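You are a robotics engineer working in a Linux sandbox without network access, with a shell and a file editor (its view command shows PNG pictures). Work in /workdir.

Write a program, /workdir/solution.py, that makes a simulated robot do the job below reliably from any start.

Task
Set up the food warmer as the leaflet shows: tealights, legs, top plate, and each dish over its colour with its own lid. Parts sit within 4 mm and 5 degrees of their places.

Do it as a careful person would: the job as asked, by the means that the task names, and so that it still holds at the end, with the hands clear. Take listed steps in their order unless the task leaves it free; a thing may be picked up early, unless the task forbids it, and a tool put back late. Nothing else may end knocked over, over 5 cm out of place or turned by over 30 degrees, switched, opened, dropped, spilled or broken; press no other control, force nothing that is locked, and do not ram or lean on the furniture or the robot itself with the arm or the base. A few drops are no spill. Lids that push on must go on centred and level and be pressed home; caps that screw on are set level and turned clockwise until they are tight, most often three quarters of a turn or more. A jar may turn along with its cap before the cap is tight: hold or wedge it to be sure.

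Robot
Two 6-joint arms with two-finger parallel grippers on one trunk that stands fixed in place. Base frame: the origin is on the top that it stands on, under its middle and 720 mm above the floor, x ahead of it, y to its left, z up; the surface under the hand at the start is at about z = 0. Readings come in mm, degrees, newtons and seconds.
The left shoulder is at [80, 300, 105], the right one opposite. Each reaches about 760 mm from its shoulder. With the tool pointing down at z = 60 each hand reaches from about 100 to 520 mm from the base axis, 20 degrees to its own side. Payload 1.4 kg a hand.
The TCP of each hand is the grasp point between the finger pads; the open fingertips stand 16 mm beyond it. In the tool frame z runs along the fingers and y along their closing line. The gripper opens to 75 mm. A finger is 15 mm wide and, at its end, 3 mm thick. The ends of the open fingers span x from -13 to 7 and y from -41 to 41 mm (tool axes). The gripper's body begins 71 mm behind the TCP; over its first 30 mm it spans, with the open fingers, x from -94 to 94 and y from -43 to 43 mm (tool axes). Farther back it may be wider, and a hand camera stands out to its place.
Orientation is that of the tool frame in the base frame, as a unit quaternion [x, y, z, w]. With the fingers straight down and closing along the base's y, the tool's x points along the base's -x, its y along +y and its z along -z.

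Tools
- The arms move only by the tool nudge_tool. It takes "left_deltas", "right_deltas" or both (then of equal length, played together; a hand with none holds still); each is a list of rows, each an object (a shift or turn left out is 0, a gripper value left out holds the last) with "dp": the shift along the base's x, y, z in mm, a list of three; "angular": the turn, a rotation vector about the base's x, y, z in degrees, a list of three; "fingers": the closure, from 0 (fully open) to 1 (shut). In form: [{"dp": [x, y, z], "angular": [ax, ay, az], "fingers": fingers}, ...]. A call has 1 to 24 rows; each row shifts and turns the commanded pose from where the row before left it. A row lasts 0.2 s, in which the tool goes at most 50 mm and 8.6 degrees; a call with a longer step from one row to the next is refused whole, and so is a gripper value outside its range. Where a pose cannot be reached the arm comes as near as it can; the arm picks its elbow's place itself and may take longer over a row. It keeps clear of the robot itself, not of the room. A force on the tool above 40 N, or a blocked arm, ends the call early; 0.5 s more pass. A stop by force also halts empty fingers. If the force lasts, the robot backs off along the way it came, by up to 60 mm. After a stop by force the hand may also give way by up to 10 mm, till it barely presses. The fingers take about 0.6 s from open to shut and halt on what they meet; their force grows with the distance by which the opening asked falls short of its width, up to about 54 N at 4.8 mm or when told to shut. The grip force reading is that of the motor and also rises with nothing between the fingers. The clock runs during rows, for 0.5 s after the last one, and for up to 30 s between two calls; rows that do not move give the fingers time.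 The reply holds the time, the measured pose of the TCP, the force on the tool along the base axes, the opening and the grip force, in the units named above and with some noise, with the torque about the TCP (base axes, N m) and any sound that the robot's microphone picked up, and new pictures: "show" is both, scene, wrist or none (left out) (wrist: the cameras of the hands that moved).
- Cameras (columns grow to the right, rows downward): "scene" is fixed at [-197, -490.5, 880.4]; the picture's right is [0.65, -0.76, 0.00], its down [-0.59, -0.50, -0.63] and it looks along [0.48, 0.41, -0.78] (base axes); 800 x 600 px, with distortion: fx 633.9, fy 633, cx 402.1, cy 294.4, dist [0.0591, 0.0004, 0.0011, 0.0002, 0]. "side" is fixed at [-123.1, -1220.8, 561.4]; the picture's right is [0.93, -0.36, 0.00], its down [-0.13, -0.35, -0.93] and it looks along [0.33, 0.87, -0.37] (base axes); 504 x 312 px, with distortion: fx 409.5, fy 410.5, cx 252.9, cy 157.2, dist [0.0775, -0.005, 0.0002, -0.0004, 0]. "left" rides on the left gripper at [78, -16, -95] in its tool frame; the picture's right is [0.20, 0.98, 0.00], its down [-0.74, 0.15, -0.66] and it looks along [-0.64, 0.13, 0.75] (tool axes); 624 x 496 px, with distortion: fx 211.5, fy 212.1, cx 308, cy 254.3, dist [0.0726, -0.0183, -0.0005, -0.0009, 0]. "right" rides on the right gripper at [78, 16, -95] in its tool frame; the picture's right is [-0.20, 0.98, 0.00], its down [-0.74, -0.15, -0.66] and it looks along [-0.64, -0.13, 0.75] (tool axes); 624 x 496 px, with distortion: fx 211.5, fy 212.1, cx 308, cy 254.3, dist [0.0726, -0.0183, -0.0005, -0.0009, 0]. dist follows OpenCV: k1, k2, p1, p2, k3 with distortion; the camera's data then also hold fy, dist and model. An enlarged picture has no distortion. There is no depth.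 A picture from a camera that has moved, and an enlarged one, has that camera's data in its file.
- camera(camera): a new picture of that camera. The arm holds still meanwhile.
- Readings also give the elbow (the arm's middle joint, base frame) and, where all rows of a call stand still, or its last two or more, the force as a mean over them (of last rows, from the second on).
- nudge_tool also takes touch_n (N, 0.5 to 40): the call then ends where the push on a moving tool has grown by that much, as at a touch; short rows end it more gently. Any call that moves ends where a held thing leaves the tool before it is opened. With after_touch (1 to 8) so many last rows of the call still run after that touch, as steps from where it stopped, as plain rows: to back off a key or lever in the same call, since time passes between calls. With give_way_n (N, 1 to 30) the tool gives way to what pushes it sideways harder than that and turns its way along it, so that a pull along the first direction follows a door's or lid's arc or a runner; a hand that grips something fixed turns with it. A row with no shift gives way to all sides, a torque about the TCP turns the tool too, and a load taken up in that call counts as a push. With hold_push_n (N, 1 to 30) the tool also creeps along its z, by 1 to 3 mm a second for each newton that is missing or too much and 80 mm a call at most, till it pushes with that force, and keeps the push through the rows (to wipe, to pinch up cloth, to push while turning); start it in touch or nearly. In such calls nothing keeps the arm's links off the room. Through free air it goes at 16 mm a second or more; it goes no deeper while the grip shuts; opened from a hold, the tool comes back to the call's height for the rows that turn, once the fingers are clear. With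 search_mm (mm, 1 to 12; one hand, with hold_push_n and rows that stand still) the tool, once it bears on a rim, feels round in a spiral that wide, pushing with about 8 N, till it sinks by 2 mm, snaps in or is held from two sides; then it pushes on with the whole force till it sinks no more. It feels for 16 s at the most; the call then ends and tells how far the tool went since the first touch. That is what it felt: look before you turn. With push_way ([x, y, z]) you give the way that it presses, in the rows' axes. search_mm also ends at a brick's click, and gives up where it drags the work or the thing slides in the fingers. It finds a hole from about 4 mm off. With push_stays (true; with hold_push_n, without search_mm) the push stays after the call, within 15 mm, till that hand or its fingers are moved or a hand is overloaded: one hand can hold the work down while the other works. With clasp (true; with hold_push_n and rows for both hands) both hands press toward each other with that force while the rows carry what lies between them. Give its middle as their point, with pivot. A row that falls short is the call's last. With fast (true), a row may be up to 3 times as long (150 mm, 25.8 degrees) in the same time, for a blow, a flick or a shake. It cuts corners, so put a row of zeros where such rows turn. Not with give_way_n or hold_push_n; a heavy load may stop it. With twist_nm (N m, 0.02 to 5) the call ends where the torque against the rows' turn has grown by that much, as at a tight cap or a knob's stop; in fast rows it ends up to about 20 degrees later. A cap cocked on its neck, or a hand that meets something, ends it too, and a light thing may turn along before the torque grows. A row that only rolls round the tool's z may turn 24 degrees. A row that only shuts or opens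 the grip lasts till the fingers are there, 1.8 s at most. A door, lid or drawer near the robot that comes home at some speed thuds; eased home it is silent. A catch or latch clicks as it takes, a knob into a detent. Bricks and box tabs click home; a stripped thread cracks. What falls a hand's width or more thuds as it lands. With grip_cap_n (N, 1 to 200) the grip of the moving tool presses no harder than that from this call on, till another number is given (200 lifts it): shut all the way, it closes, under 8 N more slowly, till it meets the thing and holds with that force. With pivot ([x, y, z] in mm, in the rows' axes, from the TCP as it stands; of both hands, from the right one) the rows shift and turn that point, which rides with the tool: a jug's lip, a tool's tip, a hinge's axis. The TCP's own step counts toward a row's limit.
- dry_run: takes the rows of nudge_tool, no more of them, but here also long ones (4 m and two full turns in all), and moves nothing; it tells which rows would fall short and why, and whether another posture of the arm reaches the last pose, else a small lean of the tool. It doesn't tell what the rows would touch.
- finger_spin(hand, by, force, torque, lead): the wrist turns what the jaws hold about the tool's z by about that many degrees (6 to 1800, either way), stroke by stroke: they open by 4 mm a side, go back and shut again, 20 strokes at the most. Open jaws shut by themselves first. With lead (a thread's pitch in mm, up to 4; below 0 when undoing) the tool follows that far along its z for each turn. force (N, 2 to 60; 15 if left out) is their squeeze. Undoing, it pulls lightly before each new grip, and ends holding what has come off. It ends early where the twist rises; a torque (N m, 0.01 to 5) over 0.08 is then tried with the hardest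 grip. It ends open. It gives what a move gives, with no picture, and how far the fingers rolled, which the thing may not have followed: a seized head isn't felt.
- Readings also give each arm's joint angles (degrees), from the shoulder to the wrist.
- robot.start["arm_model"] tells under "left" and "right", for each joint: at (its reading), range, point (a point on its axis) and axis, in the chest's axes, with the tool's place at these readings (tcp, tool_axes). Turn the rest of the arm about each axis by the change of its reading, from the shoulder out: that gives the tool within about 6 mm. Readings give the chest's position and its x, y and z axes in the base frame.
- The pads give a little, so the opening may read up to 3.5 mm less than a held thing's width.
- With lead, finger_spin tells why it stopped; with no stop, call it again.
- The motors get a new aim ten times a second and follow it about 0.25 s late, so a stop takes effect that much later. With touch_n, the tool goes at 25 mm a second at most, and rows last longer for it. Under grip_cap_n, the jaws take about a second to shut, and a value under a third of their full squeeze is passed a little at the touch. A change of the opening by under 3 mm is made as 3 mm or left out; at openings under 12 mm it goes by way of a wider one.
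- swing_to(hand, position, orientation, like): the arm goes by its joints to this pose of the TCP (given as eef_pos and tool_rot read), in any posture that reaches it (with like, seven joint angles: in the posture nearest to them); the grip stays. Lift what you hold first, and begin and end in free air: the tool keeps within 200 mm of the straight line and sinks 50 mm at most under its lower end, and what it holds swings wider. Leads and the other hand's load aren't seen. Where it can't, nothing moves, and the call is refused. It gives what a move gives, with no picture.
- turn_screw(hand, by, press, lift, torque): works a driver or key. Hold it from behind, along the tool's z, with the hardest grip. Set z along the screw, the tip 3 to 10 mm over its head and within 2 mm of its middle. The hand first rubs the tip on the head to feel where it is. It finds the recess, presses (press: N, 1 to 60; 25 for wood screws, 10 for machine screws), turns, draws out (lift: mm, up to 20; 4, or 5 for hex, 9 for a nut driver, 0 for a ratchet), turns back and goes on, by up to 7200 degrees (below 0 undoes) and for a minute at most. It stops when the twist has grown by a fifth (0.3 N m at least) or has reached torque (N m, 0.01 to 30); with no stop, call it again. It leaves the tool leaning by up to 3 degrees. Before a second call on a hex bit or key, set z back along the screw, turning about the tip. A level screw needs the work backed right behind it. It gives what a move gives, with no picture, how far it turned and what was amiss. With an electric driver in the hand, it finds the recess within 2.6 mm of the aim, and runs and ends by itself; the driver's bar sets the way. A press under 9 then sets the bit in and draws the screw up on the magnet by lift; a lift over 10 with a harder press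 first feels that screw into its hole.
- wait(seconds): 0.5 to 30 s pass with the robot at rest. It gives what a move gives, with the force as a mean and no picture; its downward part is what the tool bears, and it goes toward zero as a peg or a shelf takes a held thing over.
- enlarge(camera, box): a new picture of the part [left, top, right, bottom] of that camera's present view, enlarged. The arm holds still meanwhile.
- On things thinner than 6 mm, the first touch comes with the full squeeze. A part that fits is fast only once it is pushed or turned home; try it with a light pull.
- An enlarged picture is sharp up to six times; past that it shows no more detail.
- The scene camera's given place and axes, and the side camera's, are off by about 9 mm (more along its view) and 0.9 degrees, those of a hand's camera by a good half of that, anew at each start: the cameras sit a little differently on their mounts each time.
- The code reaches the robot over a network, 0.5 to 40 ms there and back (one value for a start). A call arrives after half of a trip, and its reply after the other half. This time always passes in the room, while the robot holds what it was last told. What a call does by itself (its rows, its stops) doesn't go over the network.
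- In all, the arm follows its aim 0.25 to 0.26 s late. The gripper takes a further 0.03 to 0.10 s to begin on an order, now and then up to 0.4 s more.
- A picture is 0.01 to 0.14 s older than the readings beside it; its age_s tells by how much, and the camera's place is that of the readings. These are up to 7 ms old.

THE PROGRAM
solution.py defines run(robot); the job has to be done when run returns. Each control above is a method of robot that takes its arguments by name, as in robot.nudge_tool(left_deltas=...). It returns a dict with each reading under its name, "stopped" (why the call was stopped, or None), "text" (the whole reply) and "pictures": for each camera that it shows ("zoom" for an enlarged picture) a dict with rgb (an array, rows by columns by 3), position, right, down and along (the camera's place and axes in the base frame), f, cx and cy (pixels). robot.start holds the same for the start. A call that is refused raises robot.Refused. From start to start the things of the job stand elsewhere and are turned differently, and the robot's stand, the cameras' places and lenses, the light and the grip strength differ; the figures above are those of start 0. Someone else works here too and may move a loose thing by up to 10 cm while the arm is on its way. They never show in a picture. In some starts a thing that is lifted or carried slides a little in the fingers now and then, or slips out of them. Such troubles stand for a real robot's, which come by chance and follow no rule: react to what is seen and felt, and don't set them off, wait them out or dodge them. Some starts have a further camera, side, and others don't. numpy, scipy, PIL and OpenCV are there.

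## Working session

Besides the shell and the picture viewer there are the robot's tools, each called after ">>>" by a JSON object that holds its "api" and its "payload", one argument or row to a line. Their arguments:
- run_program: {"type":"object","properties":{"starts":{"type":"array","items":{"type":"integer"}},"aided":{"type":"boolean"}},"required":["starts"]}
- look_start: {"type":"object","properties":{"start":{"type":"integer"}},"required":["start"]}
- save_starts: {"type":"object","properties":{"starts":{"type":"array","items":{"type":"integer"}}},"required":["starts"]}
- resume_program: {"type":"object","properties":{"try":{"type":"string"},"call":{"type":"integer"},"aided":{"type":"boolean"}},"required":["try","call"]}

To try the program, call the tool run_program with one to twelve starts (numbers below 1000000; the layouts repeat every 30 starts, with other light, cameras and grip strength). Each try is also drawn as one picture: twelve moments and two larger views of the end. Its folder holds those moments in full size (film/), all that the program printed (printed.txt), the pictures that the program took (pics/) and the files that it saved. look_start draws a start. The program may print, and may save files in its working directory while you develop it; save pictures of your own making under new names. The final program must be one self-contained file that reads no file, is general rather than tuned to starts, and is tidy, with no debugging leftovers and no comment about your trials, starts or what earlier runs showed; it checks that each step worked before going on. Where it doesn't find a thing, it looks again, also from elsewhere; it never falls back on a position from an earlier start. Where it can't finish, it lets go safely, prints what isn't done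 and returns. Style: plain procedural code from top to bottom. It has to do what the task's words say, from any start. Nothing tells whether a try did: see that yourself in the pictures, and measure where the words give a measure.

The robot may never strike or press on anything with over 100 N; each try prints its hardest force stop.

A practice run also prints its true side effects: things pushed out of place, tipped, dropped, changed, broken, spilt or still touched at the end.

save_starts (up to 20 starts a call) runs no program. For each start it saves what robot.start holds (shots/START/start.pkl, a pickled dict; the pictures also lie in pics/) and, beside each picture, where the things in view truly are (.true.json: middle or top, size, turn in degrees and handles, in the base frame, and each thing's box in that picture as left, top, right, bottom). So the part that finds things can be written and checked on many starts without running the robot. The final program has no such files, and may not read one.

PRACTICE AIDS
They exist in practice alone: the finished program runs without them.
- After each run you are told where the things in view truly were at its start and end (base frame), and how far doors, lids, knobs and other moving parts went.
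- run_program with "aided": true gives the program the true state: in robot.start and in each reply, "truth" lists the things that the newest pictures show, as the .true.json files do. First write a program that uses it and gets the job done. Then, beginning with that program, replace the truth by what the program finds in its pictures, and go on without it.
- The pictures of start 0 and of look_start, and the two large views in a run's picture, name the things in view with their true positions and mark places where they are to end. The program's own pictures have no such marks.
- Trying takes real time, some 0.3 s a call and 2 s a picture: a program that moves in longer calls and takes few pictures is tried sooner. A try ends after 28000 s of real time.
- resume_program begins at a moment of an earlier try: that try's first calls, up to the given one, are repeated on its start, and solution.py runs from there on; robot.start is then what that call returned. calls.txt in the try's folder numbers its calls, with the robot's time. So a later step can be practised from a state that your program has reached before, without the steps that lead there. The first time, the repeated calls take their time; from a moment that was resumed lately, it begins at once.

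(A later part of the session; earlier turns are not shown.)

```bash
cd /workdir && cat src/3_arms.py src/4_motion.py
```

```text
# ---------------------------------------------------------------------------------------------------- arms

def read_tool(reply, side):
    return pose(reply[side + "_eef_pos"], Rotation.from_quat(reply[side + "_tool_rot"]).as_matrix())


def new_arm(start, side):
    """An arm's measures from the robot's own model, and what will be learnt about its errors."""
    model = start["arm_model"][side]
    points = np.array(model["point"])[[0, 1, 3, 4, 5, 6]] + start["chest position"]
    axes = np.array(model["axis"])[[0, 1, 3, 4, 5, 6]]
    tool = pose(np.add(model["tcp"], start["chest position"]), np.array(model["tool_axes"]).T)
    wrist = points[5] + axes[5] * np.dot(points[4] - points[5], axes[5])
    forearm = points[3] - points[2]
    read = read_tool(start, side)
    mount = inv(read) @ camera_of(start["pictures"][side])
    return {"side": side, "foot": points[0, :2], "shoulder": (norm(points[1, :2] - points[0, :2]), points[1, 2]),
            "upper": norm(points[2] - points[1]), "fore": norm(forearm), "drop": norm(points[3] - wrist),
            "wrist": apply(inv(tool), wrist), "pitch_limit": model["range"][4][1], "roll_limit": model["range"][6][1],
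            "pitch_zero": model["at"][4] - np.degrees(np.arcsin(forearm[2] / norm(forearm)) + np.arcsin(tool[2, 0])),
            "read_mount": mount, "mount": mount, "cast": np.zeros(3),
            "errors": np.zeros(15), "error_doubt": np.diag(np.square(OFFSETS + DRIFT)),
            "read": read, "aim": read, "last_look": read, "opening": start[side + "_opening"],
            "held": None, "in_hand": None, "span": None, "outward": 1 if side == "left" else -1}


# An arm's errors: an offset at each joint and a steady shift, then the drift of the hand that these leave unexplained.
OFFSETS = (1.0, 0.7, 0.8, 3.0, 2.5, 2.5, 8, 8, 5)
DRIFT = (0.9, 0.9, 1.1, 0.3, 0.3, 0.25)


def posture(arm, T):
    """For tool poses: how the tool moves with each of the arm's errors, and how many degrees are to spare."""
    tcp, z = T[..., :3, 3], T[..., :3, 2]
    wrist = tcp + T[..., :3, :3] @ arm["wrist"]
    out = wrist - (*arm["foot"], 0)
    out[..., 2] = 0
    out /= norm(out, axis=-1, keepdims=True)
    up = np.broadcast_to((0, 0, 1.0), out.shape)
    across = np.cross(up, out)
    nod = np.cross(z, across)
    nod /= norm(nod, axis=-1, keepdims=True)
    shoulder = (*arm["foot"], arm["shoulder"][1]) + arm["shoulder"][0] * out
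    knuckle = wrist + arm["drop"] * np.cross(nod, across)
    span = norm(knuckle - shoulder, axis=-1)
    rise = np.arctan2((knuckle - shoulder)[..., 2], np.sum((knuckle - shoulder) * out, axis=-1))
    a, b = arm["upper"], arm["fore"]
    upper_rise = rise + np.arccos(np.clip((a * a + span * span - b * b) / (2 * a * span), -1, 1))
    fore_rise = rise - np.arccos(np.clip((b * b + span * span - a * a) / (2 * b * span), -1, 1))
    elbow = shoulder + a * (np.cos(upper_rise)[..., None] * out + np.sin(upper_rise)[..., None] * up)
    pitch = arm["pitch_zero"] + np.degrees(fore_rise - np.arcsin(nod[..., 2]))
    roll = np.degrees(np.arccos(np.clip(-np.sum(T[..., :3, 0] * nod, axis=-1), -1, 1)))
    bend = np.degrees(upper_rise - fore_rise)
    spare = np.minimum.reduce([arm["pitch_limit"] - pitch, arm["roll_limit"] - roll, (bend - 22) / 2, (145 - bend) / 2])
    joints = [(up, shoulder - arm["shoulder"][0] * out), (across, shoulder), (across, elbow), (across, knuckle),
              (nod, wrist), (z, wrist)]
    rates = np.stack([np.concatenate([np.radians(np.cross(axis, tcp - point)), axis], axis=-1)
                      for axis, point in joints], axis=-1)
    steady = np.broadcast_to(np.c_[np.eye(6)[:, :3], np.eye(6)], rates.shape[:-1] + (9,))
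    return np.concatenate([rates, steady], axis=-1), spare


def true_pose(arm, read):
    return shifted(read, posture(arm, read)[0] @ arm["errors"])


def reading_for(arm, T):
    """What the motors read when the tool truly is at T."""
    read = T
    for _ in range(3):
        read = shifted(T, -posture(arm, read)[0] @ arm["errors"])
    return read


def tool_of(arm):
    return true_pose(arm, arm["read"])


def spare_at(arm, T):
    return posture(arm, reading_for(arm, T))[1]


def forget_drift(arm):
    """What the last look told of the hand's drift holds the less, the farther the hand has moved since."""
    step = gap(arm["read"], arm["last_look"])
    keep = np.r_[np.ones(9), np.full(6, 0.9 * np.exp(-norm(step[:3]) / 200 - norm(step[3:]) / 60))]
    arm["errors"] = arm["errors"] * keep
    arm["error_doubt"] = arm["error_doubt"] * np.outer(keep, keep) + np.diag((1 - keep ** 2) * np.r_[[0] * 9, DRIFT] ** 2)
    arm["last_look"] = arm["read"]


def view_of(arm, picture):
    """A hand camera's picture, with the pose of the hand as far as it is known and the gripper in front."""
    read = camera_of(picture) @ inv(arm["read_mount"])
    rgb = picture["rgb"].astype(np.float32)
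    gripper = gripper_shape(arm["opening"])
    free = np.ones(rgb.shape[:2], np.float32)
    for face in project(lens_of(picture), apply(inv(arm["mount"]), gripper["points"]))[gripper["faces"]]:
        if face.min() > -500:
            cv2.fillConvexPoly(free, face.round().astype(np.int32), 0)
    free[int(0.78 * len(free)):] = 0
    return {"arm": arm, "rgb": rgb, "tones": tones(cv2.blur(rgb, (2, 2), anchor=(0, 0))), "lens": lens_of(picture),
            "cast": arm["cast"], "read": read, "tool": true_pose(arm, read), "mount": arm["mount"],
            "in_front": [(gripper, inv(arm["mount"]))], "free": cv2.erode(free, np.ones((7, 7)))}


def calibrate_mount(arm, pictures):
    """Finds how the camera truly sits on the hand, from where it shows the open fingers."""
    views = [dict(view_of(arm, picture), tool=np.eye(4), in_front=[]) for picture in pictures]
    fingers = {"shape": gripper_shape(arm["opening"]), "T": np.eye(4), "doubt": np.diag([16] * 3 + [0.09] * 3)}
    poses, _, _, support = fit(views, np.eye(6 * len(views)) * 1e-6, [fingers], (26, 18, 10, 5, 3, 2))
    arm["mount"] = inv(poses[-1]) @ arm["mount"]
    return support[0] > 0.5


def locate(arms, views, things, reaches):
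    """Fits the views and the things, and learns from it how the arms' readings err. Returns what fit tells."""
    rates = np.zeros((len(views), 6, len(arms), 15))
    for i, view in enumerate(views):
        view["expected"] = true_pose(view["arm"], view["read"])
        rates[i, :, SIDES.index(view["arm"]["side"])] = posture(view["arm"], view["read"])[0]
    rates = rates.reshape(6 * len(views), -1)
    error_doubt = block_diag(*[arms[side]["error_doubt"] for side in SIDES])
    own = np.tile(DRIFT, len(views)) * (0.7 if len(views) > 2 else 0.15)
    doubt = rates @ error_doubt @ rates.T + np.diag(own ** 2)
    poses, after, shown, support = fit(views, doubt, things, reaches)
    gain = error_doubt @ rates.T @ inv(doubt)
    lesson = gain @ np.concatenate([gap(T, view["read"]) - gap(view["expected"], view["read"])
                                    for T, view in zip(poses, views)])
    error_doubt -= gain @ (doubt - after[:len(doubt), :len(doubt)]) @ gain.T
    for i, side in enumerate(SIDES):
        arms[side]["errors"] = arms[side]["errors"] + lesson[15 * i:15 * i + 15]
        arms[side]["error_doubt"] = error_doubt[15 * i:15 * i + 15, 15 * i:15 * i + 15]
    for view, T in zip(views, poses):
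        view["tool"] = view["expected"] = T
    return poses[len(views):], shown, support


# ---------------------------------------------------------------------------------------------------- room to move

def known(job, *but):
    return [thing for thing in job["things"] if thing["T"] is not None and thing not in but]


def holders(job, thing):
    return [side for side in SIDES if job["arms"][side]["held"] is thing]


def hand_points(arm, opening):
    """Points on the fingers, and points on the rest of the hand with its camera, in the tool frame."""
    sections = [[np.interp(z, np.array(FINGER)[:, 0], column) for column in np.array(FINGER).T]
                for z in (-58, -45, -35, -25, -15, -6, 2, 10, 16)]
    fingers = [(x, way * (opening / 2 + y), z) for z, x0, x1, y0, y1 in sections
               for x in np.linspace(x0, x1, 4) for y in (y0, y1) for way in (1, -1)]
    brackets = [(x, way * (opening / 2 + y), -52) for x in range(-100, -50, 13) for y in (3, 15, 27) for way in (1, -1)]
    body = [(x, y, -71) for x in np.linspace(-94, 10, 8) for y in np.linspace(-50, 50, 8)]
    lens = arm["mount"][:3, 3]
    camera = [lens + (x, y, z) for x in (-12, 0, 12, 24) for y in (-19, -7, 7, 19) for z in (-24, 12)]
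    camera += [lens * (share, share, 1) for share in (0.25, 0.4, 0.55, 0.7)]
    return np.array(fingers), np.array(brackets + body + camera)


def bulk(kind):
    """Points under and over the body of a part, out to its rim, in its own frame."""
    _, _, half_x, half_y, rounding, bottom, top = BLOCKS[kind][0]
    grid = np.mgrid[-1:1:8j, -1:1:8j].reshape(2, -1).T
    spread = grid * (half_x, half_y) + rounding * grid * (np.abs(grid).max(axis=1) / norm(grid, axis=1))[:, None]
    return np.vstack([np.c_[spread, np.full(len(grid), z)] for z in (bottom, top)])


def blocks_of(thing):
    """An upright frame for the thing, and the blocks that it fills there."""
    if tilt_of(thing["T"]) < 8:
        return levelled(thing["T"]), BLOCKS[thing["kind"]]
    level_axis = thing["T"][:, np.argmin(np.abs(thing["T"][2, :2]))]
    frame = spun(np.degrees(np.arctan2(level_axis[1], level_axis[0])))
    points = apply(inv(frame) @ thing["T"], thing["shape"]["points"])
    low, high = points.min(axis=0), points.max(axis=0)
    return frame, [(*(low + high)[:2] / 2, *(high - low)[:2] / 2, 0, low[2], high[2])]


def gaps_to_blocks(things, points, floors=True):
    """How far beside and how far above each block the points are."""
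    beside, above = [np.full(points.shape[:-1], 1e3)], [np.full(points.shape[:-1], 1e3)]
    for thing in things:
        frame, blocks = blocks_of(thing)
        u, v, w = np.moveaxis(apply(inv(frame), points), -1, 0)
        for x, y, half_x, half_y, rounding, _, top in blocks[thing["kind"] in FLOORS and not floors:]:
            beside.append(distance_to_rectangle(u - x, v - y, half_x, half_y) - rounding)
            above.append(w - top)
    return np.array(beside), np.array(above)


def gap_to_leaflet(job, points):
    """How far the points are in front of the nearest that the leaflet can lean behind the board."""
    if job["board"]["T"] is None:
        return np.full(points.shape[:-1], 1e3)
    u, _, w = np.moveaxis(apply(inv(job["board"]["T"]), points), -1, 0)
    lean = np.radians(LEAFLET_LEAN)
    return (BOARD_HALF[0] + 6 - u) * np.cos(lean) + (w + BOARD_TOP) * np.sin(lean)


def room_around(job, things, points, floors=True):
    beside, above = gaps_to_blocks(things, points, floors)
    return np.minimum(np.maximum(beside, above).min(axis=0), gap_to_leaflet(job, points)).min(axis=-1)


def lift_needed(job, arm, tools):
    """How much higher each tool pose has to be for the hand and its load to pass over everything."""
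    points = np.vstack(hand_points(arm, arm["opening"]))
    points = apply(tools, points)
    if arm["held"]:
        sag = 4 if arm["held"]["seen"] else 45
        load = apply(raised(tools @ arm["in_hand"], -sag), bulk(arm["held"]["kind"]))
        points = np.concatenate([points, load], axis=-2)
    beside, above = gaps_to_blocks(known(job, arm["held"]), points)
    over_things = np.where(beside < 20, 14 - above, -1e3).max(axis=0)
    off_leaflet = (7 - gap_to_leaflet(job, points)) / np.sin(np.radians(LEAFLET_LEAN))
    return np.maximum(over_things, off_leaflet).max(axis=-1)


def azimuth(arm, T):
    return np.degrees(np.arctan2(T[..., 1, 3] - arm["foot"][1], T[..., 0, 3] - arm["foot"][0]))


def swung(arm, angles):
    """A turn about the arm's own upright axis."""
    return pose((*arm["foot"], 0)) @ spun(angles) @ pose((*-arm["foot"], 0))


def leaned(arm, tools, angles):
    """The tool poses with the fingers pointing farther out, which gives the arm more reach and height."""
    bearing = np.radians(azimuth(arm, tools))
    axis = np.stack([np.sin(bearing), -np.cos(bearing), 0 * bearing], axis=-1)
    return shifted(tools, np.concatenate([0 * axis, axis * np.asarray(angles)[..., None]], axis=-1))


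def within_reach(arm, readings):
    """The poses, each leaned as far as the arm needs to get there."""
    for _ in range(30):
        short = posture(arm, readings)[1] < 1
        if not short.any():
            break
        readings = leaned(arm, readings, 0.5 * short)
    return readings


def cleared(job, paths):
    """The paths raised over what lies below them, and leaned where one hand needs that to reach."""
    arms = job["arms"]
    first = next(iter(paths.values()))
    along = np.r_[0, np.cumsum(norm(np.diff(first[:, :2, 3], axis=0), axis=1) + 2)]
    apart = np.abs(along - along[:, None])
    lean = np.zeros(len(first))
    for _ in range(14):
        result = {side: leaned(arms[side], path, lean) for side, path in paths.items()}
        lift = np.max([lift_needed(job, arms[side], path) for side, path in result.items()], axis=0)
        height = first[:, 2, 3] + np.maximum(lift, 0)
        height = np.max(height - 0.7 * apart, axis=1)
        height = np.minimum(np.maximum.accumulate(height), np.maximum.accumulate(height[::-1])[::-1])
        result = {side: raised(path, height - first[:, 2, 3]) for side, path in result.items()}
        spare = np.min([spare_at(arms[side], path) for side, path in result.items()], axis=0)
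        if spare.min() > 1.5 or len(paths) > 1:
            break
        lean = np.max(lean + 2.5 * (spare <= 1.5) - 0.2 * apart, axis=1)
    if spare.min() < -3:
        raise RuntimeError("no way within reach")
    return result


# ---------------------------------------------------------------------------------------------------- moving

def carried_pose(job, thing):
    """Where the thing is, judged by the one or two hands that hold it."""
    cross = np.vstack([np.eye(3), -np.eye(3)]) * 15
    arms = [job["arms"][side] for side in holders(job, thing)]
    own = np.vstack([apply(inv(arm["in_hand"]), cross) for arm in arms])
    there = np.vstack([apply(tool_of(arm), cross) for arm in arms])
    rotation = Rotation.align_vectors(there - there.mean(axis=0), own - own.mean(axis=0))[0].as_matrix()
    return pose(there.mean(axis=0) - rotation @ own.mean(axis=0), rotation)


def nudge(job, rows, **options):
    """Plays rows, takes in the readings, and notices a stop or a load that has left the fingers."""
    arms = job["arms"]
    reply = job["robot"].nudge_tool(**{side + "_deltas": part for side, part in rows.items()}, **options)
    moving = any("dp" in row for part in rows.values() for row in part)
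    stop = reply["stopped"] or ("out of reach" if moving and "out of reach" in reply["text"] else None)
    if stop:
        reply = job["robot"].wait(seconds=1.5)
    for side, arm in arms.items():
        arm["read"], arm["opening"] = read_tool(reply, side), reply[side + "_opening"]
        for row in rows.get(side, ()):
            arm["aim"] = shifted(arm["aim"], row.get("dp", [0] * 3) + row.get("angular", [0] * 3))
    if stop:
        accept_lag(job, rows)
    for arm in arms.values():
        if arm["held"]:
            arm["held"]["T"] = carried_pose(job, arm["held"])
    for arm in arms.values():
        if arm["held"] and arm["opening"] < 0.4 * arm["span"]:
            stop = f"the {arm['held']['name']} slipped out of the {arm['side']} hand"
            arm["held"]["seen"], arm["held"] = False, None
    if stop:
        raise RuntimeError(stop)


def accept_lag(job, sides):
    """Takes the distance by which these hands now trail their commands as what they do in free air."""
    for side in sides:
        job["arms"][side]["aim"] = job["arms"][side]["read"]


def play(job, aims, pace):
    """Commands the hands through lists of readings, at no more than pace mm a row."""
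    steps = {}
    for side, path in aims.items():
        arm = job["arms"][side]
        path = [arm["aim"], *within_reach(arm, np.reshape(path, (-1, 4, 4)))]
        steps[side] = np.array([gap(b, a) for a, b in zip(path, path[1:])])
    sizes = [np.maximum(norm(part[:, :3], axis=1) / pace, norm(part[:, 3:], axis=1) / min(pace / 2, 7))
             for part in steps.values()]
    counts = np.maximum(np.ceil(np.max(sizes, axis=0)), 1).astype(int)
    rows = {side: [{"dp": step[:3].tolist(), "angular": step[3:].tolist()}
                   for step in np.repeat(part / counts[:, None], counts, axis=0)] + [{}] for side, part in steps.items()}
    for first in range(0, counts.sum() + 1, 24):
        nudge(job, {side: part[first:first + 24] for side, part in rows.items()})


def glide(job, paths, pace):
    """Takes the hands through true poses."""
    play(job, {side: reading_for(job["arms"][side], np.asarray(path)) for side, path in paths.items()}, pace)


def settle(job, goals, within=0.7):
    """Works against the joints' friction until the hands, or the foot of what one holds, are at the goals."""
    arms = {side: job["arms"][side] for side in goals}
    glide(job, goals, 6)
    for attempt in range(6):
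        aims, worst = {}, 0
        for side, arm in arms.items():
            if norm(np.minimum(gap(arm["aim"], arm["read"])[:3], (100, 100, 0))) > 7:
                glide(job, {side: raised(tool_of(arm), 6) for side, arm in arms.items()}, 6)
                raise RuntimeError("something is in the hand's way")
            point = pose(arm["in_hand"][:3, 3]) if arm["held"] and len(goals) == 1 else np.eye(4)
            miss = gap(goals[side] @ point, tool_of(arm) @ point)
            miss[2] *= abs(miss[2]) > 1.5 * within
            miss[3:] *= attempt < 2 and norm(miss[3:]) > within
            worst = max(worst, norm(miss * (1, 1, 0.5, 1, 1, 1)))
            aims[side] = shifted(arm["aim"] @ point, np.clip(miss, -3, 3)) @ inv(point)
        if worst < within or attempt == 5:
            break
        play(job, aims, 6)
    accept_lag(job, goals)


def push_along(job, goals, way, step, steered_to):
    """Moves the hands that way in small steps, to the goals or until something bars the way with a few newtons.

    They are kept on their lines while more than steered_to is left to go. Tells how much is left in the end.
    """
    arms = {side: job["arms"][side] for side in goals}

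    def misses():
        return {side: gap(goals[side], tool_of(arm))[:3] for side, arm in arms.items()}

    def strains():
        return {side: gap(arm["aim"], arm["read"])[:3] @ way for side, arm in arms.items()}

    while (left := max(miss @ way for miss in misses().values())) > 0.7 and max(strains().values()) < 8:
        aims = {}
        for side, miss in misses().items():
            move = way * (miss @ way - max(left - step, -0.5)) + (miss - way * (miss @ way)) * 0.7 * (left > steered_to)
            aims[side] = pose(move) @ arms[side]["aim"]
        play(job, aims, 6)
    if max(strains().values()) > 4:
        play(job, {side: pose(way * min(2 - lag, 0)) @ arms[side]["aim"] for side, lag in strains().items()}, 3)
    return left


def travel(job, goals, stay_clear=False):
    """Moves the hands straight up, across above everything, and straight down to the goals."""
    lines = {}
    for side, goal in goals.items():
        arm = job["arms"][side]
        first, last = (azimuth(arm, T) * (len(goals) == 1) for T in (tool_of(arm), goal))
        start = swung(arm, -first) @ tool_of(arm)
        lines[side] = first, last, start, gap(swung(arm, -last) @ goal, start)
    length = max(norm(step[:3]) + 3 * norm(step[3:]) + 6 * abs(last - first) for first, last, _, step in lines.values())
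    shares = np.linspace(0, 1, int(length / 20) + 2)
    paths = cleared(job, {side: swung(job["arms"][side], first + shares * (last - first)) @
                          shifted(start, np.outer(shares, step)) for side, (first, last, start, step) in lines.items()})
    glide(job, paths, 30)
    accept_lag(job, goals)
    if not stay_clear:
        glide(job, goals, 8)


def set_fingers(job, sides, opening, force=200):
    closure = float(np.clip(1 - opening / FULL_OPENING, 0, 1))
    nudge(job, {side: [{"fingers": closure}, {}, {}] for side in sides}, grip_cap_n=force)


def go_to_post(job, side, radius, bearing, height, lean=0):
    """Moves a hand to a place above the things; the bearing counts toward the arm's own side."""
    arm = job["arms"][side]
    post = swung(arm, bearing * arm["outward"]) @ pose((*(arm["foot"] + (radius, 0)), height), DOWN)
    if norm(gap(leaned(arm, post, lean), tool_of(arm))[:2]) > 15:
        travel(job, {side: leaned(arm, post, lean)}, stay_clear=True)


def park(job, sides):
    for side in sides:
        go_to_post(job, side, *PARKING[side])


DOWN = np.diag([-1.0, 1.0, -1.0])
DOWNWARD = DOWN[2]
PARKING = {"left": (200, 10, 160), "right": (200, 40, 160)}
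```

```bash
cd /workdir && cat src/5_look.py
```

```text
# ---------------------------------------------------------------------------------------------------- looking

# Posts from which a hand camera overlooks the board: radius, bearing, height and lean.
LOOKOUTS = [[(200, 0, 160), (200, -30, 160), (200, -60, 160), (380, -35, 150, 15)],
            [(260, 10, 160, 5), (300, -20, 170, 10), (300, -55, 170, 10), (160, -25, 160)]]


def photograph(job, side):
    forget_drift(job["arms"][side])
    return job["robot"].camera(camera=side)["pictures"][side]


def tour(job, lookouts):
    """Pictures from each hand at its lookouts. The other hand keeps out of the way meanwhile."""
    pictures = {}
    for side in SIDES:
        park(job, [other for other in SIDES if other != side])
        pictures[side] = []
        for post in [(200, 30, 160)] * (side == "right") + lookouts:
            go_to_post(job, side, *post)
            pictures[side].append(photograph(job, side))
    return pictures


def lessons(job):
    """What has been learnt of the arms' errors so far, to go back to."""
    return {side: {key: arm[key] for key in ("errors", "error_doubt")} for side, arm in job["arms"].items()}


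def relocate(job, views, before, reaches):
    """Fits the views and all known things afresh, from what had been learnt before. Returns what locate does."""
    for side in SIDES:
        job["arms"][side].update(before[side])
    return locate(job["arms"], views, known(job), reaches)


def floor_for(job, thing):
    return job["board"]["T"][2, 3] + (PLATE_RAILS if thing["kind"] == "plate" else 0)


def map_parts(job, pictures, board_guess, unlearnt):
    """Builds the map from one guess at the board's pose. Each round of finds sharpens the views for the next."""
    arms, board = job["arms"], job["board"]
    for side in SIDES:
        arms[side].update(unlearnt[side])
    views = [view_of(arms[side], picture) for side in SIDES for picture in pictures[side]]
    for thing in job["things"]:
        thing.update(T=None, doubt=doubt_for(thing["kind"], ANYWHERE), seen=True)
    board["T"] = board_guess
    board["T"] = relocate(job, views, unlearnt, (32, 26, 20, 14, 8, 5, 3))[0][0]
    for _ in range(3):
        for thing in job["things"]:
            if thing["T"] is None:
                support, T = find(views, thing, known(job), floor_for(job, thing))
                thing["T"] = T if support > 0.45 else None
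                if thing is job["base"] and support > 0.45 and not read_marks(views, thing):
                    thing["T"] = None
        for thing, T, _, support in zip(known(job), *relocate(job, views, unlearnt, (24, 16, 10, 6, 3, 2))):
            thing["T"] = thing["home"] = T if support > 0.5 or thing is board else None
        complete = len(known(job)) == len(job["things"])
        parts = known(job, board)
        if not find_again(views, board, parts, refit(views, board, parts, board["T"], doubt_for("board", FIXED))[0]):
            if complete:
                return True
    return False


def survey(job):
    """Finds the board and all parts, and how the cameras and the arms' readings are off."""
    arms, unlearnt = job["arms"], lessons(job)
    pictures = {side: [] for side in SIDES}
    for lookouts in LOOKOUTS:
        views = []
        for side, taken in tour(job, lookouts).items():
            pictures[side] += taken
            arms[side].update(unlearnt[side])
            arms[side]["cast"] = colour_cast([view_of(arms[side], picture) for picture in pictures[side]])
            calibrate_mount(arms[side], pictures[side])
            views += [view_of(arms[side], picture) for picture in pictures[side]]
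        if any(map_parts(job, pictures, guess, unlearnt) for guess in guesses(views, job["board"], BOARD_TOP)[:3]):
            return
    raise RuntimeError("not found: " + ", ".join(thing["name"] for thing in job["things"] if thing["T"] is None))


def keep_heading(thing, T):
    """T, turned end for end if that is nearer to how the thing stood."""
    return T @ spun(180) if T[:2, 0] @ thing["T"][:2, 0] < 0 else T


def find_again(views, thing, others, share):
    """Seeks a thing of whose outline only that share shows where it should. Tells whether it was found elsewhere."""
    better, T = refit(views, thing, others, thing["T"], doubt_for(thing["kind"], ROUGH))
    if better < 0.7 and not thing["placed"]:
        better, T = find(views, thing, others, thing["T"][2, 3])
    if better > max(0.6, share + 0.12):
        thing["T"] = keep_heading(thing, T)
    return better > max(0.6, share + 0.12)


def likely_poses(job, thing):
    """Poses that a thing held or just let go may be near, each with its doubt and a handicap if it is a wild one."""
    sides, handicaps = holders(job, thing), (0, 0.1, 0.25)
    start = carried_pose(job, thing) if sides else thing["T"]
    if len(sides) != 1:
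        return zip([start] * 3, [doubt_for(thing["kind"], slack) for slack in (RELEASED, ASKEW, TUMBLED)], handicaps)
    tool = tool_of(job["arms"][sides[0]])
    if thing["kind"] != "plate":
        return zip([start] * 3, [doubt_in_hand(tool, start, slack) for slack in (GRIPPED, SLID, SWUNG)], handicaps)
    hinge = pose(tool[:3, 3], start[:3, :3])
    droops = np.outer((0, 10, 20, 30), (np.sign((inv(start) @ tool)[1, 3]), 0, 0))
    return [(T, doubt_in_hand(hinge, T, HANGING), 0) for T in hinge @ pose(rotation=turn(droops)) @ inv(hinge) @ start]


def look_closely(job, views, thing, others):
    """Fits a thing that is held or has just been let go."""
    best = (0.35, carried_pose(job, thing) if holders(job, thing) else thing["T"])
    for start, doubt, handicap in likely_poses(job, thing):
        if best[0] < 0.8:
            share, T = refit(views, thing, others, start, doubt)
            best = max(best, (share - handicap, T), key=lambda entry: entry[0])
    thing["seen"], thing["T"] = best[0] > 0.35, best[1]
    for side in holders(job, thing):
        job["arms"][side]["in_hand"] = inv(tool_of(job["arms"][side])) @ thing["T"]


def look(job, sides, wanted=(), loose=None):
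    """Brings all that shows in those hands' cameras up to date, and the wanted things with most care.

    A thing that is held, or the loose one that has just been let go, may be off in any way.
    """
    arms = job["arms"]
    views = [view_of(arms[side], photograph(job, side)) for side in sides]
    loose = loose or next((arms[side]["held"] for side in sides if arms[side]["held"]), None)
    things, before = known(job, loose), lessons(job)
    for view in views:
        view["in_front"] += [(gripper_shape(arm["opening"]), inv(view["tool"] @ view["mount"]) @ tool_of(arm))
                             for arm in arms.values() if arm is not view["arm"]]
    hiding = [behind(view, [loose] * bool(loose)) for view in views]
    for thing in things:
        slack = FIXED if thing is job["board"] else NEAR if thing in wanted else SETTLED
        thing["doubt"] = doubt_for(thing["kind"], slack)
    poses, shown, support = locate(arms, hiding, things, (14, 8, 5, 3, 2))
    suspects = [(thing, share) for thing, amount, share in zip(things[1:], shown[1:], support[1:])
                if (amount > 5 and share < 0.65 if thing in wanted else
                    amount > 20 and share < 0.4 and not thing["placed"])]
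    base_before = job["base"]["T"]
    if any([find_again(hiding, thing, known(job, thing, loose), share) for thing, share in suspects]):
        for thing in things:
            thing["T"] = job["base"]["T"] @ inv(base_before) @ thing["T"] if thing["placed"] else thing["T"]
        for side in SIDES:
            arms[side].update(before[side])
        poses, shown, support = locate(arms, hiding, things, (14, 8, 5, 3, 2))
    for thing, T, amount, share in zip(things, poses, shown, support):
        thing["T"] = T
        if amount > (5 if thing in wanted else 20) and thing is not job["board"] and not thing["placed"]:
            thing["seen"] = share > (0.4 if thing in wanted else 0.25)
    if loose:
        look_closely(job, [dict(view, tool=fitted["tool"]) for view, fitted in zip(views, hiding)], loose, things)
    for thing in [*wanted, *[loose] * bool(loose)]:
        if not thing["seen"] and not holders(job, thing):
            raise RuntimeError(f"the {thing['name']} isn't where it was")


def seek(job, views, thing, others):
    """The thing's support and pose in the views: where it was, upright on the board, or lying in any way."""
    best = refit(views, thing, others, thing["T"], doubt_for(thing["kind"], ASKEW))
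    if best[0] < 0.7:
        best = max(best, find(views, thing, others, floor_for(job, thing)), key=lambda entry: entry[0])
    for start in [thing["T"]] + wild_guesses(views, thing, others) if best[0] < 0.8 else []:
        share, T = refit(views, thing, others, start, doubt_for(thing["kind"], TUMBLED))
        if share - 0.05 > best[0] and foot_of(thing, T) > job["board"]["T"][2, 3] - BOARD_TOP - 3:
            best = share - 0.05, T
    return best


def search(job):
    """Looks over everything from the lookouts, for the things that are lost and for others that have shifted."""
    for lookouts in LOOKOUTS:
        pictures = tour(job, lookouts)
        views = [view_of(job["arms"][side], picture) for side in SIDES for picture in pictures[side]]
        lost = [thing for thing in known(job) if not thing["seen"]]
        others = known(job, *lost)
        for other in others:
            other["doubt"] = doubt_for(other["kind"], FIXED if other is job["board"] else SETTLED)
        _, shown, support = locate(job["arms"], views, others, (12, 6, 3, 2))
        suspects = [(other, share) for other, amount, share in zip(others[1:], shown[1:], support[1:])
                    if amount > 15 and share < 0.55]
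        for thing, share in [(thing, 0) for thing in lost] + suspects:
            better, T = seek(job, views, thing, [other for other in known(job, thing) if other["seen"]])
            if better > max(0.5, share + 0.15):
                thing.update(T=keep_heading(thing, T), seen=True, placed=False)
        if all(thing["seen"] for thing in lost):
            break
```

```bash
cd /workdir && cat src/6_job.py
```

```text
# ---------------------------------------------------------------------------------------------------- choosing grips

# How each part is held: the openings that may read on it, the opening that passes over it, how far beside its middle,
# how far the fingers may be canted toward that side, how high above its foot their tips end, the place along them
# that meets it, and the squeeze. Last, how far above its seat it first meets what guides it.
GRIPS = {kind: dict(zip(("spans", "open", "beside", "cants", "tips", "pad", "force", "guided"), row)) for kind, *row in (
    ("tealight", (33, 42), 52, (0,), (0,), 5.5, 10, 14, 5),
    ("leg", (3, 18), 32, (0,), (0,), 34, 0, 30, 12),
    ("plate", (4, 13), 36, HANDLES, range(-18, 19, 6), 20, 0, 200, 15),
    ("dish", (6, 15), 27, (40.3, -40.3), (-7,), 30, 12, 30, 34),
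    ("lid", (16, 25), 40, (0,), (0,), 24, 3, 22, 8))}
# Where a part that has fallen over can be held: the point between the pads, and the closing line's angle from y.
# A leg that lies flat offers only its pins.
HOLDS = {"tealight": [((0, 0, 8), 0)],
         "leg": [((25, 0, 55), 0), ((-25, 0, 55), 0), ((36, 0, 85), 90), ((-36, 0, 85), 90)]}
HOVER = 6
# A tealight's ring is a close fit. It goes in with one edge dipped and is then slid along until that edge abuts.
DIP = pose((3.5, 0, 4.2), turn((0, -11, 0)))
LIFT_OFF = 20
# The heights at which an arm's own column narrows, and its radius below and above them.
COLUMN = (135, 150), (62, 42)


def grips_on(kind):
    """Leans, and for each the tool's pose in the part's frame."""
    grip = GRIPS[kind]
    for lean, cant, beside in product(range(0, 33, 4), grip["cants"], grip["beside"]):
        rotation = turn((cant * np.sign(beside), 0, 0)) @ turn((0, -lean, 0)) @ DOWN
        lowest = min((rotation @ (x, 0, FINGERTIP))[2] for x in FINGER[-1][1:3])
        place = (0, beside) - rotation[:2, 2] * grip["pad"]
        yield np.hypot(lean, cant - np.mean(grip["cants"])), pose((*place, grip["tips"] - lowest), rotation)


def spins_of(kind):
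    return spun(np.arange(0, 360, 6 if kind in ROUND else 180))


def entry_of(kind):
    return DIP if kind == "tealight" else np.eye(4)


def stance(T):
    return levelled(T) if tilt_of(T) < 4 else T


def approach_height(kind):
    """How far above its grip the hand is clear of the part."""
    return max(block[-1] for block in BLOCKS[kind]) - GRIPS[kind]["tips"] + 10


def merit(job, arm, thing, tools, rise, margin=0):
    """How well each tool pose suits the arm, there and that much higher: reach, room and an easy wrist."""
    spare = np.minimum(spare_at(arm, tools), spare_at(arm, raised(tools, rise)))
    heading = np.degrees(np.arctan2(-tools[:, 1, 0], -tools[:, 0, 0]))
    roll = np.abs((heading - azimuth(arm, tools) + 180) % 360 - 180)
    able = (spare > -margin / 2) & (roll < 105 + margin) & (tools[:, 1, 3] * arm["outward"] > 105 - abs(arm["foot"][1]))
    room = np.zeros(len(tools))
    if able.any():
        fingers, rest = hand_points(arm, GRIPS[thing["kind"]]["open"])
        fingers, rest = apply(tools[able], fingers), apply(tools[able], rest)
        room[able] = np.min([2 * room_around(job, known(job, thing), fingers, floors=False),
                             room_around(job, known(job, thing), rest),
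                             (norm(rest[..., :2] - arm["foot"], axis=-1) - np.interp(rest[..., 2], *COLUMN)).min(axis=-1)
                             ], axis=0)
    ease = np.minimum(room, 8) + np.minimum(room, 25) / 8 + np.minimum(spare, 8) - (roll / 35) ** 2
    return np.where(able & (room > 3 - margin), ease - 6 * np.maximum(2.5 - spare, 0), -np.inf)


def merit_of_taking(job, arm, thing, tools, rise):
    """The merit of tool poses for taking the thing up as it lies now. Grips like those that failed count less."""
    fingers = apply(tools, hand_points(arm, GRIPS[thing["kind"]]["open"])[0])
    afloat = np.minimum(room_around(job, known(job, thing, job["board"]), fingers),
                        fingers[..., 2].min(axis=-1) - foot_of(thing, thing["T"])) > 1
    failures = sum(norm((tools - failed) / (1, 1, 1, 70), axis=(1, 2)) < 0.65 for failed in thing["failed_grips"])
    return np.where(afloat, merit(job, arm, thing, tools, rise) - 10 * failures, -np.inf)


def best_grip(job, side, thing, start, seat):
    """The merit and the pose on the thing of the hand's best grip for taking it from start to seat."""
    arm, kind = job["arms"][side], thing["kind"]
    climb = max(LIFT_OFF, (seat[2, 3] - start[2, 3] + 32) * (kind == "plate"))
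    lean_cost = 0.4 if seat[2, 3] < BOARD_TOP + 5 else 0.6
    best = (-np.inf, None)
    for lean, grip in grips_on(kind):
        options = spins_of(kind) @ grip
        tools = stance(start) @ options
        taking = (merit_of_taking if start is thing["T"] else merit)(job, arm, thing, tools, climb)
        setting = merit(job, arm, thing, seat @ spins_of(kind) @ entry_of(kind) @ grip, GRIPS[kind]["guided"] + 14)
        total = taking + (setting if kind == "plate" else setting.max()) - lean_cost * lean
        if total.max() > best[0]:
            best = (total.max(), options[total.argmax()])
    return best


def odd_grips(job, arm, thing):
    """The grips that the hand can take on a fallen thing, at any angle round a closing line, with their merits."""
    kind = thing["kind"]
    rolls = pose(rotation=turn(np.outer(np.arange(0, 360, 6), (0, 1, 0))))
    tools = np.array([thing["T"] @ spin @ upright(*place, angle) @ rolls
                      for place, angle in HOLDS[kind] for spin in spins_of(kind)]).reshape(-1, 4, 4)
    tools = tools[(tools[:, 2, 2] < -0.4) & (np.abs(tools[:, 2, 1]) < (0.15 if kind in ROUND else 0.7))]
    hand = np.vstack(hand_points(arm, GRIPS[kind]["open"]))
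    tips = apply(tools, hand)[..., 2].min(axis=-1)
    pads = np.maximum((foot_of(thing, thing["T"]) + 1.5 - tips) / -tools[:, 2, 2], GRIPS[kind]["pad"])
    tools = tools @ pose(np.outer(pads, DOWNWARD))
    grips = inv(thing["T"]) @ tools
    apart = np.maximum(*gaps_to_blocks([dict(thing, T=np.eye(4))], apply(grips, hand))).min(axis=(0, 2))
    worths = merit_of_taking(job, arm, thing, tools, LIFT_OFF)
    return [(worths[i], grips[i]) for i in np.flatnonzero((worths > -np.inf) & (pads < FINGERTIP - 1) & (apart > 0.5))]


def best_odd_move(job, thing, goals):
    """The best way to bring a fallen thing into one of these poses: merit, hand, grip and pose."""
    best = (-np.inf, None, None, None)
    for side, arm in job["arms"].items():
        for taking, grip in odd_grips(job, arm, thing) if len(goals) else []:
            setting = merit(job, arm, thing, np.array(goals) @ grip, LIFT_OFF)
            if taking + setting.max() - 10 > best[0]:
                best = (taking + setting.max() - 10, side, grip, goals[setting.argmax()])
    return best


def way_to_stand_up(job, thing):
    """A move that stands a fallen thing upright on the board, or else lays it so that the next move can."""
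    goals = [T for spot in free_spots(job, thing)[:3] for T in spot @ spun(np.arange(0, 360, 15))]
    move = best_odd_move(job, thing, goals)
    if move[0] > 5:
        return move
    fallen, halfway = thing["T"], []
    lying = pose(rotation=turn((90, 0, 0) if abs(fallen[2, 1]) > abs(fallen[2, 0]) else (0, 90, 0)))
    lying = raised(lying @ pose(-thing["shape"]["middle"]), -foot_of(thing, lying @ pose(-thing["shape"]["middle"])))
    for T in goals[:48:2]:
        thing["T"] = T @ lying
        halfway += [thing["T"]] * int(best_odd_move(job, thing, goals)[0] > 10)
    thing["T"] = fallen
    return max(move, best_odd_move(job, thing, halfway + [T @ spun(180) for T in halfway]), key=lambda way: way[0])


def free_spots(job, thing):
    """Places on the bare board where the thing can stand and both hands come near, the handiest first."""
    if thing["kind"] == "plate":
        return [keep_heading(thing, thing["home"])]
    board = job["board"]["T"]
    points = np.mgrid[100:450:10, -200:201:10, 0:1].reshape(3, -1).T + (0, 0, board[2, 3])
    taken = known(job, thing) + [dict(other, T=other["home"]) for other in known(job) if other["kind"] in ("leg", "plate")]
    room = gaps_to_blocks([other for other in taken if other["kind"] != "board"], points)[0].min(axis=0)
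    room = np.minimum(room, 15 - distance_to_rectangle(*apply(inv(board), points).T[:2], *BOARD_HALF))
    room -= np.abs(thing["shape"]["points"][:, :2]).max()
    reach = np.max([norm(points[:, :2] - arm["foot"], axis=1) for arm in job["arms"].values()], axis=0)
    spots = []
    for i in np.argsort(reach - 2 * np.minimum(room, 45)):
        if room[i] > 20 and len(spots) < 4 and all(norm(points[i] - spot[:3, 3]) > 25 for spot in spots):
            spots.append(upright(*points[i], 90))
    return spots


def plan(job, thing):
    """The grips for the thing's next move, and a spot to hand it over at if no hand can bring it all the way."""
    seat = seat_of(job, thing)
    direct = {side: best_grip(job, side, thing, thing["T"], seat) for side in SIDES}
    if thing["kind"] == "plate":
        if all(grip is not None for _, grip in direct.values()):
            return {side: grip for side, (_, grip) in direct.items()}, None
        raise RuntimeError("the plate's handles are out of reach")
    side = max(SIDES, key=lambda name: direct[name][0])
    options = [(direct[side][0], side, direct[side][1], None)]
    for spot in free_spots(job, thing) if direct[side][0] < 29 else []:
        onward = max(best_grip(job, side, thing, spot, seat)[0] for side in SIDES)
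        for side in SIDES:
            worth, grip = best_grip(job, side, thing, thing["T"], spot)
            options.append((min(worth, onward) - 3, side, grip, spot))
    if thing["kind"] in HOLDS and tilt_of(thing["T"]) > 15:
        options.append(way_to_stand_up(job, thing))
    worth, side, grip, spot = max(options, key=lambda option: option[0])
    if worth == -np.inf:
        raise RuntimeError(f"no hand can get at the {thing['name']}")
    return {side: grip}, spot


# ---------------------------------------------------------------------------------------------------- the job

def seat_of(job, thing):
    """Where the thing belongs: on what bears it as that now stands, and within its play nearest to its true place."""
    if thing["kind"] == "plate":
        a, b = (apply(leg["T"], (0, 0, LEG_HEIGHT)) for leg in thing["rests_on"])
        seat = keep_heading(thing, upright(*(a + b) / 2, np.degrees(np.arctan2(b[0] - a[0], a[1] - b[1]))))
    else:
        support = levelled(thing["rests_on"][0]["T"])
        seat = (keep_heading(job["base"], support) if thing["kind"] == "dish" else support) @ pose(thing["offset"])
    pull = (apply(job["base"]["T"], (0, thing["along"], 0)) - seat[:3, 3]) * (1, 1, 0)
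    return pose(pull * 0.8 / max(norm(pull), 1.6)) @ seat


def seat_error(thing, seat):
    """How far the thing is from the seat: sideways, in height, and in angle."""
    miss = gap(keep_heading(thing, seat), thing["T"])
    return norm(miss[:2]), -miss[2], tilt_of(thing["T"]) if thing["kind"] in ROUND else norm(miss[3:])


def is_seated(thing, seat):
    """A dish that hangs level at the right height can only be in its hole."""
    beside, height, angle = seat_error(thing, seat)
    return thing["seen"] and beside < (8 if thing["kind"] == "dish" else 3.2) and abs(height) < 2.5 and angle < 4


def hands_for(job, thing, T):
    """The poses of the hands that hold the thing, for it to be at T."""
    return {side: T @ inv(job["arms"][side]["in_hand"]) for side in holders(job, thing)}


def rise(job, sides, height):
    glide(job, {side: raised(tool_of(job["arms"][side]), height) for side in sides}, 6)


def take_hold(job, thing, sides):
    """Shuts the fingers on the thing, and opens them again if they don't meet it."""
    grip, arms = GRIPS[thing["kind"]], [job["arms"][side] for side in sides]
    set_fingers(job, sides, 0, grip["force"])
    if not all(grip["spans"][0] < arm["opening"] < grip["spans"][1] for arm in arms):
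        set_fingers(job, sides, grip["open"])
        rise(job, sides, LIFT_OFF)
        raise RuntimeError(f"the fingers missed the {thing['name']}")
    for arm in arms:
        if thing["kind"] in ROUND:
            thing["T"] = thing["T"] @ spun(yaw_of(inv(thing["T"]) @ tool_of(arm)) + 180)
        arm.update(held=thing, in_hand=inv(tool_of(arm)) @ thing["T"], span=arm["opening"])


def pick(job, thing, grips):
    """Takes the thing with those grips and lifts it off."""
    kind = thing["kind"]
    park(job, [side for side in SIDES if side not in grips or len(grips) > 1])
    set_fingers(job, grips, GRIPS[kind]["open"])

    def hands(height):
        return {side: stance(thing["T"]) @ pose(-height * (DOWNWARD if grip[2, 2] < -0.78 else grip[:3, 2])) @ grip
                for side, grip in grips.items()}

    expected = thing["T"]
    thing["failed_grips"] += hands(0).values()
    for side, goal in hands(approach_height(kind)).items():
        travel(job, {side: goal})
    if tilt_of(thing["T"]) < 0.3:
        look(job, grips, [thing])
    else:
        look(job, grips, loose=thing)
    change = gap(thing["T"], expected)
    if norm(change[:3]) > 8 or norm(change[3:]) > 8:
        raise RuntimeError(f"the {thing['name']} has been moved")
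    if is_seated(thing, seat_of(job, thing)):
        return
    settle(job, hands(approach_height(kind) - 6), 1.5)
    settle(job, hands(0), 0.9)
    take_hold(job, thing, grips)
    thing["failed_grips"] = []
    rise(job, grips, LIFT_OFF)
    check_load(job, thing, [])


def check_load(job, thing, supports):
    """Looks at the held thing. If it can't be made out, it has swung in the fingers, unless that keeps recurring."""
    look(job, holders(job, thing), supports)
    if not thing["seen"] and thing["alarms"] < 2:
        thing["alarms"] += 1
        raise RuntimeError(f"the {thing['name']} has shifted in the fingers")
    thing["seen"] = True


def let_go(job, thing):
    """Opens the fingers and takes the hands up clear of the thing."""
    sides = holders(job, thing)
    for side in sides:
        job["arms"][side]["held"] = None
    set_fingers(job, sides, GRIPS[thing["kind"]]["open"])
    rise(job, sides, min(approach_height(thing["kind"]), 45))


def best_spin(job, thing, seat, rise, entry=np.eye(4)):
    """Of the turns in which the held thing fits its seat, the one that suits the hand best."""
    if thing["kind"] == "plate":
        return np.eye(4)
    arm, spins = job["arms"][holders(job, thing)[0]], spins_of(thing["kind"])
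    worth = merit(job, arm, thing, seat @ spins @ entry @ inv(arm["in_hand"]), rise, margin=3)
    if worth.max() == -np.inf:
        raise RuntimeError(f"the {thing['name']} can't be set down as it is held")
    return spins[worth.argmax()]


def put_down(job, thing, spot=None):
    """Brings the held thing to its seat, or to a spot on the board, lowers it in, and lets go.

    If it stops short again and again though it is well within its guides, it has slid down in the fingers.
    """
    kind, sides = thing["kind"], holders(job, thing)
    guided = GRIPS[kind]["guided"] if spot is None else 12
    supports = thing["rests_on"] if spot is None else []
    in_sight = supports if kind != "plate" else []
    entry = entry_of(kind) if spot is None else np.eye(4)
    release = DISH_UNDER_RIM - GRIPS[kind]["tips"] if kind == "dish" and spot is None else 0
    spin = np.eye(4)

    def seat():
        return (seat_of(job, thing) if spot is None else spot) @ spin

    def over_seat(height):
        return hands_for(job, thing, raised(seat() @ entry, height))

    spin = best_spin(job, thing, seat(), guided + HOVER, entry)
    travel(job, over_seat(guided + HOVER + 2))
    for tolerance in [2.8 if release == 0 else 8] + [np.clip(guided - 3, 2.8, 9)] * 3:
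        for _ in range(4):
            check_load(job, thing, in_sight)
            miss = gap(raised(seat() @ entry, guided + HOVER), thing["T"])
            if norm(miss * (1, 1, 0.3, 0.6, 0.6, 0.6)) < 2.5:
                break
            if norm(miss[:2]) > 12:
                travel(job, over_seat(guided + HOVER + 2))
            settle(job, over_seat(guided + HOVER), 1.2)
        settle(job, over_seat(guided + 2))
        if release == 0 or push_along(job, over_seat(release + 12), DOWNWARD, 5, 8) < 3:
            short = push_along(job, over_seat(release), DOWNWARD, 2, guided * (entry is not DIP))
            if short < tolerance:
                break
        glide(job, over_seat(guided + HOVER), 6)
        accept_lag(job, sides)
    else:
        for support in supports:
            support["seen"] = support["placed"] = False
        raise RuntimeError(f"the {thing['name']} won't go in")
    if entry is DIP:
        way = -seat()[:3, 0]
        slid = {side: pose(5.5 * way) @ goal for side, goal in over_seat(max(short, 0)).items()}
        push_along(job, slid, way, 1.8, 0)
    let_go(job, thing)
    thing["T"] = shifted(seat(), gap(thing["T"], seat()) * (1, 1, 0, 0, 0, 1) * (entry is not DIP))
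    look(job, sides, in_sight, loose=thing)
    if abs(thing["T"][2, 3] - seat()[2, 3]) < 2.5 and tilt_of(thing["T"]) < 4:
        thing["T"] = upright(*thing["T"][:2, 3], seat()[2, 3], yaw_of(thing["T"]))


def attempt(job, step, *arguments):
    """Takes a step, and says so if it goes wrong. Tells whether it went well."""
    try:
        step(job, *arguments)
    except (RuntimeError, ValueError, job["robot"].Refused) as trouble:
        print(f"Setback: {trouble}.")
        return False
    return True


def regain(job, plate):
    """Takes hold again of the handle that one hand has lost, and lifts the plate level about the other."""
    arms = job["arms"]
    keeper, free = sorted(SIDES, key=lambda side: arms[side]["held"] is None)
    grips = {side: inv(arm["in_hand"]) for side, arm in arms.items()}
    level = carried_pose(job, plate) @ grips[free]

    def over_handle(height):
        look(job, SIDES)
        goal = pose(apply(plate["T"], grips[free][:3, 3]) + (0, 0, height), level[:3, :3])
        if not plate["seen"] or merit(job, arms[free], plate, goal[None], 0)[0] == -np.inf:
            raise RuntimeError("the lost handle is out of sight or out of reach")
        return {free: goal}

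    set_fingers(job, [free], GRIPS["plate"]["open"])
    accept_lag(job, SIDES)
    settle(job, over_handle(approach_height("plate")), 1.5)
    settle(job, over_handle(0), 0.9)
    take_hold(job, plate, [free])
    hinge, low = tool_of(arms[keeper])[:3, 3], tool_of(arms[free])[:3, 3]
    spokes = np.linspace(low, (*low[:2], hinge[2]), 12) - hinge
    spokes *= norm(low - hinge) / norm(spokes, axis=1, keepdims=True)
    glide(job, {free: pose(hinge + spokes, level[:3, :3])}, 6)
    accept_lag(job, SIDES)
    for side, arm in arms.items():
        arm["in_hand"] = inv(grips[side])
    look(job, SIDES)


def lay_down(job, thing, spot=None):
    """Lowers the held thing, at the spot or where it is, until something bears it, and lets go."""
    if spot is not None:
        travel(job, hands_for(job, thing, raised(spot @ best_spin(job, thing, spot, LIFT_OFF), 20)), stay_clear=True)
    push_along(job, hands_for(job, thing, raised(thing["T"], -foot_of(thing, thing["T"]))), DOWNWARD, 3, 0)
    let_go(job, thing)
    thing["seen"] = False


def set_aside(job, thing):
    """Frees the hands of the thing if they still hold it: the plate is saved if it can be, the rest is put back."""
    hands = 2 if thing["kind"] == "plate" else 1
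    if 0 < len(holders(job, thing)) < hands and attempt(job, regain, thing):
        attempt(job, put_down, thing)
    for spot in free_spots(job, thing) if holders(job, thing) else []:
        if len(holders(job, thing)) == hands:
            attempt(job, put_down if thing["seen"] else lay_down, thing, spot)
    if holders(job, thing) and not attempt(job, lay_down, thing):
        attempt(job, let_go, thing)


def move_on(job, thing):
    """Finds what is lost, and brings the thing to its seat or nearer to the hand that can."""
    if not all(other["seen"] for other in known(job)):
        search(job)
        for other in known(job, thing):
            other["seen"] = True
        if not thing["seen"]:
            raise RuntimeError(f"the {thing['name']} is nowhere to be seen")
        return
    covered = any(other["placed"] and (thing in other["rests_on"] or thing["kind"] == "tealight")
                  for other in known(job) if other["kind"] in ("plate", "dish", "lid"))
    if not covered and not is_seated(thing, seat_of(job, thing)):
        grips, spot = plan(job, thing)
        pick(job, thing, grips)
        if holders(job, thing):
            put_down(job, thing, spot)
    thing["placed"] = covered or is_seated(thing, seat_of(job, thing))


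def assign_places(job):
    """Notes for each part what bears it and where, and returns the parts in the leaflet's order."""
    def every(kind):
        return [thing for thing in job["things"] if thing["kind"] == kind]

    base, plate = job["base"], every("plate")[0]
    order = []
    for kind, places in (("tealight", BAYS), ("leg", SLOTS)):
        from_the_right = sorted(places, key=lambda y: apply(base["T"], (0, y, 0))[1])
        for thing, y in zip(sorted(every(kind), key=lambda thing: thing["T"][1, 3]), from_the_right):
            thing.update(rests_on=[base], along=y, offset=(0, y, BASE_TOP))
            order.append(thing)
    plate.update(rests_on=every("leg"), along=0)
    dishes, lids = [], []
    for colour, y in zip(base["colour"], BAYS):
        dish, lid = (next(thing for thing in every(kind) if thing["colour"] == colour) for kind in ("dish", "lid"))
        dish.update(rests_on=[plate], along=y, offset=(0, y, PLATE_THICKNESS - DISH_UNDER_RIM))
        lid.update(rests_on=[dish], along=y, offset=(0, 0, DISH_HEIGHT - LID_SKIRT))
        dishes.append(dish)
        lids.append(lid)
    return order + [plate] + dishes + lids


def build(job):
    """Always works on the first part that isn't in its place, until none is left or one has had too many tries."""
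    order, tries = assign_places(job), []
    while thing := next((part for part in order if not part["placed"]), None):
        tries.append(thing["name"])
        if tries.count(thing["name"]) > 12:
            raise RuntimeError(f"giving up on the {thing['name']}")
        attempt(job, move_on, thing)
        set_aside(job, thing)
        if all(part["placed"] for part in order):
            attempt(job, search)


def new_job(robot):
    things = [new_thing(kind, kind) for kind in ("board", "base", "plate")]
    things += [new_thing(f"{colour} {kind}", kind, colour) for kind in ("dish", "lid") for colour in COLOURS]
    things += [new_thing(f"{kind} {n + 1}", kind) for kind, count in (("leg", 2), ("tealight", 3)) for n in range(count)]
    return {"robot": robot, "arms": {side: new_arm(robot.start, side) for side in SIDES},
            "things": things, "board": things[0], "base": things[1]}


def run(robot):
    job = new_job(robot)
    if attempt(job, survey):
        attempt(job, build)
    for side in SIDES:
        attempt(job, park, [side])
    undone = [part["name"] for part in job["things"][2:] if not (part["placed"] and is_seated(part, seat_of(job, part)))]
    print("Not in place: " + ", ".join(undone) if undone else "The food warmer is set up.")
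```

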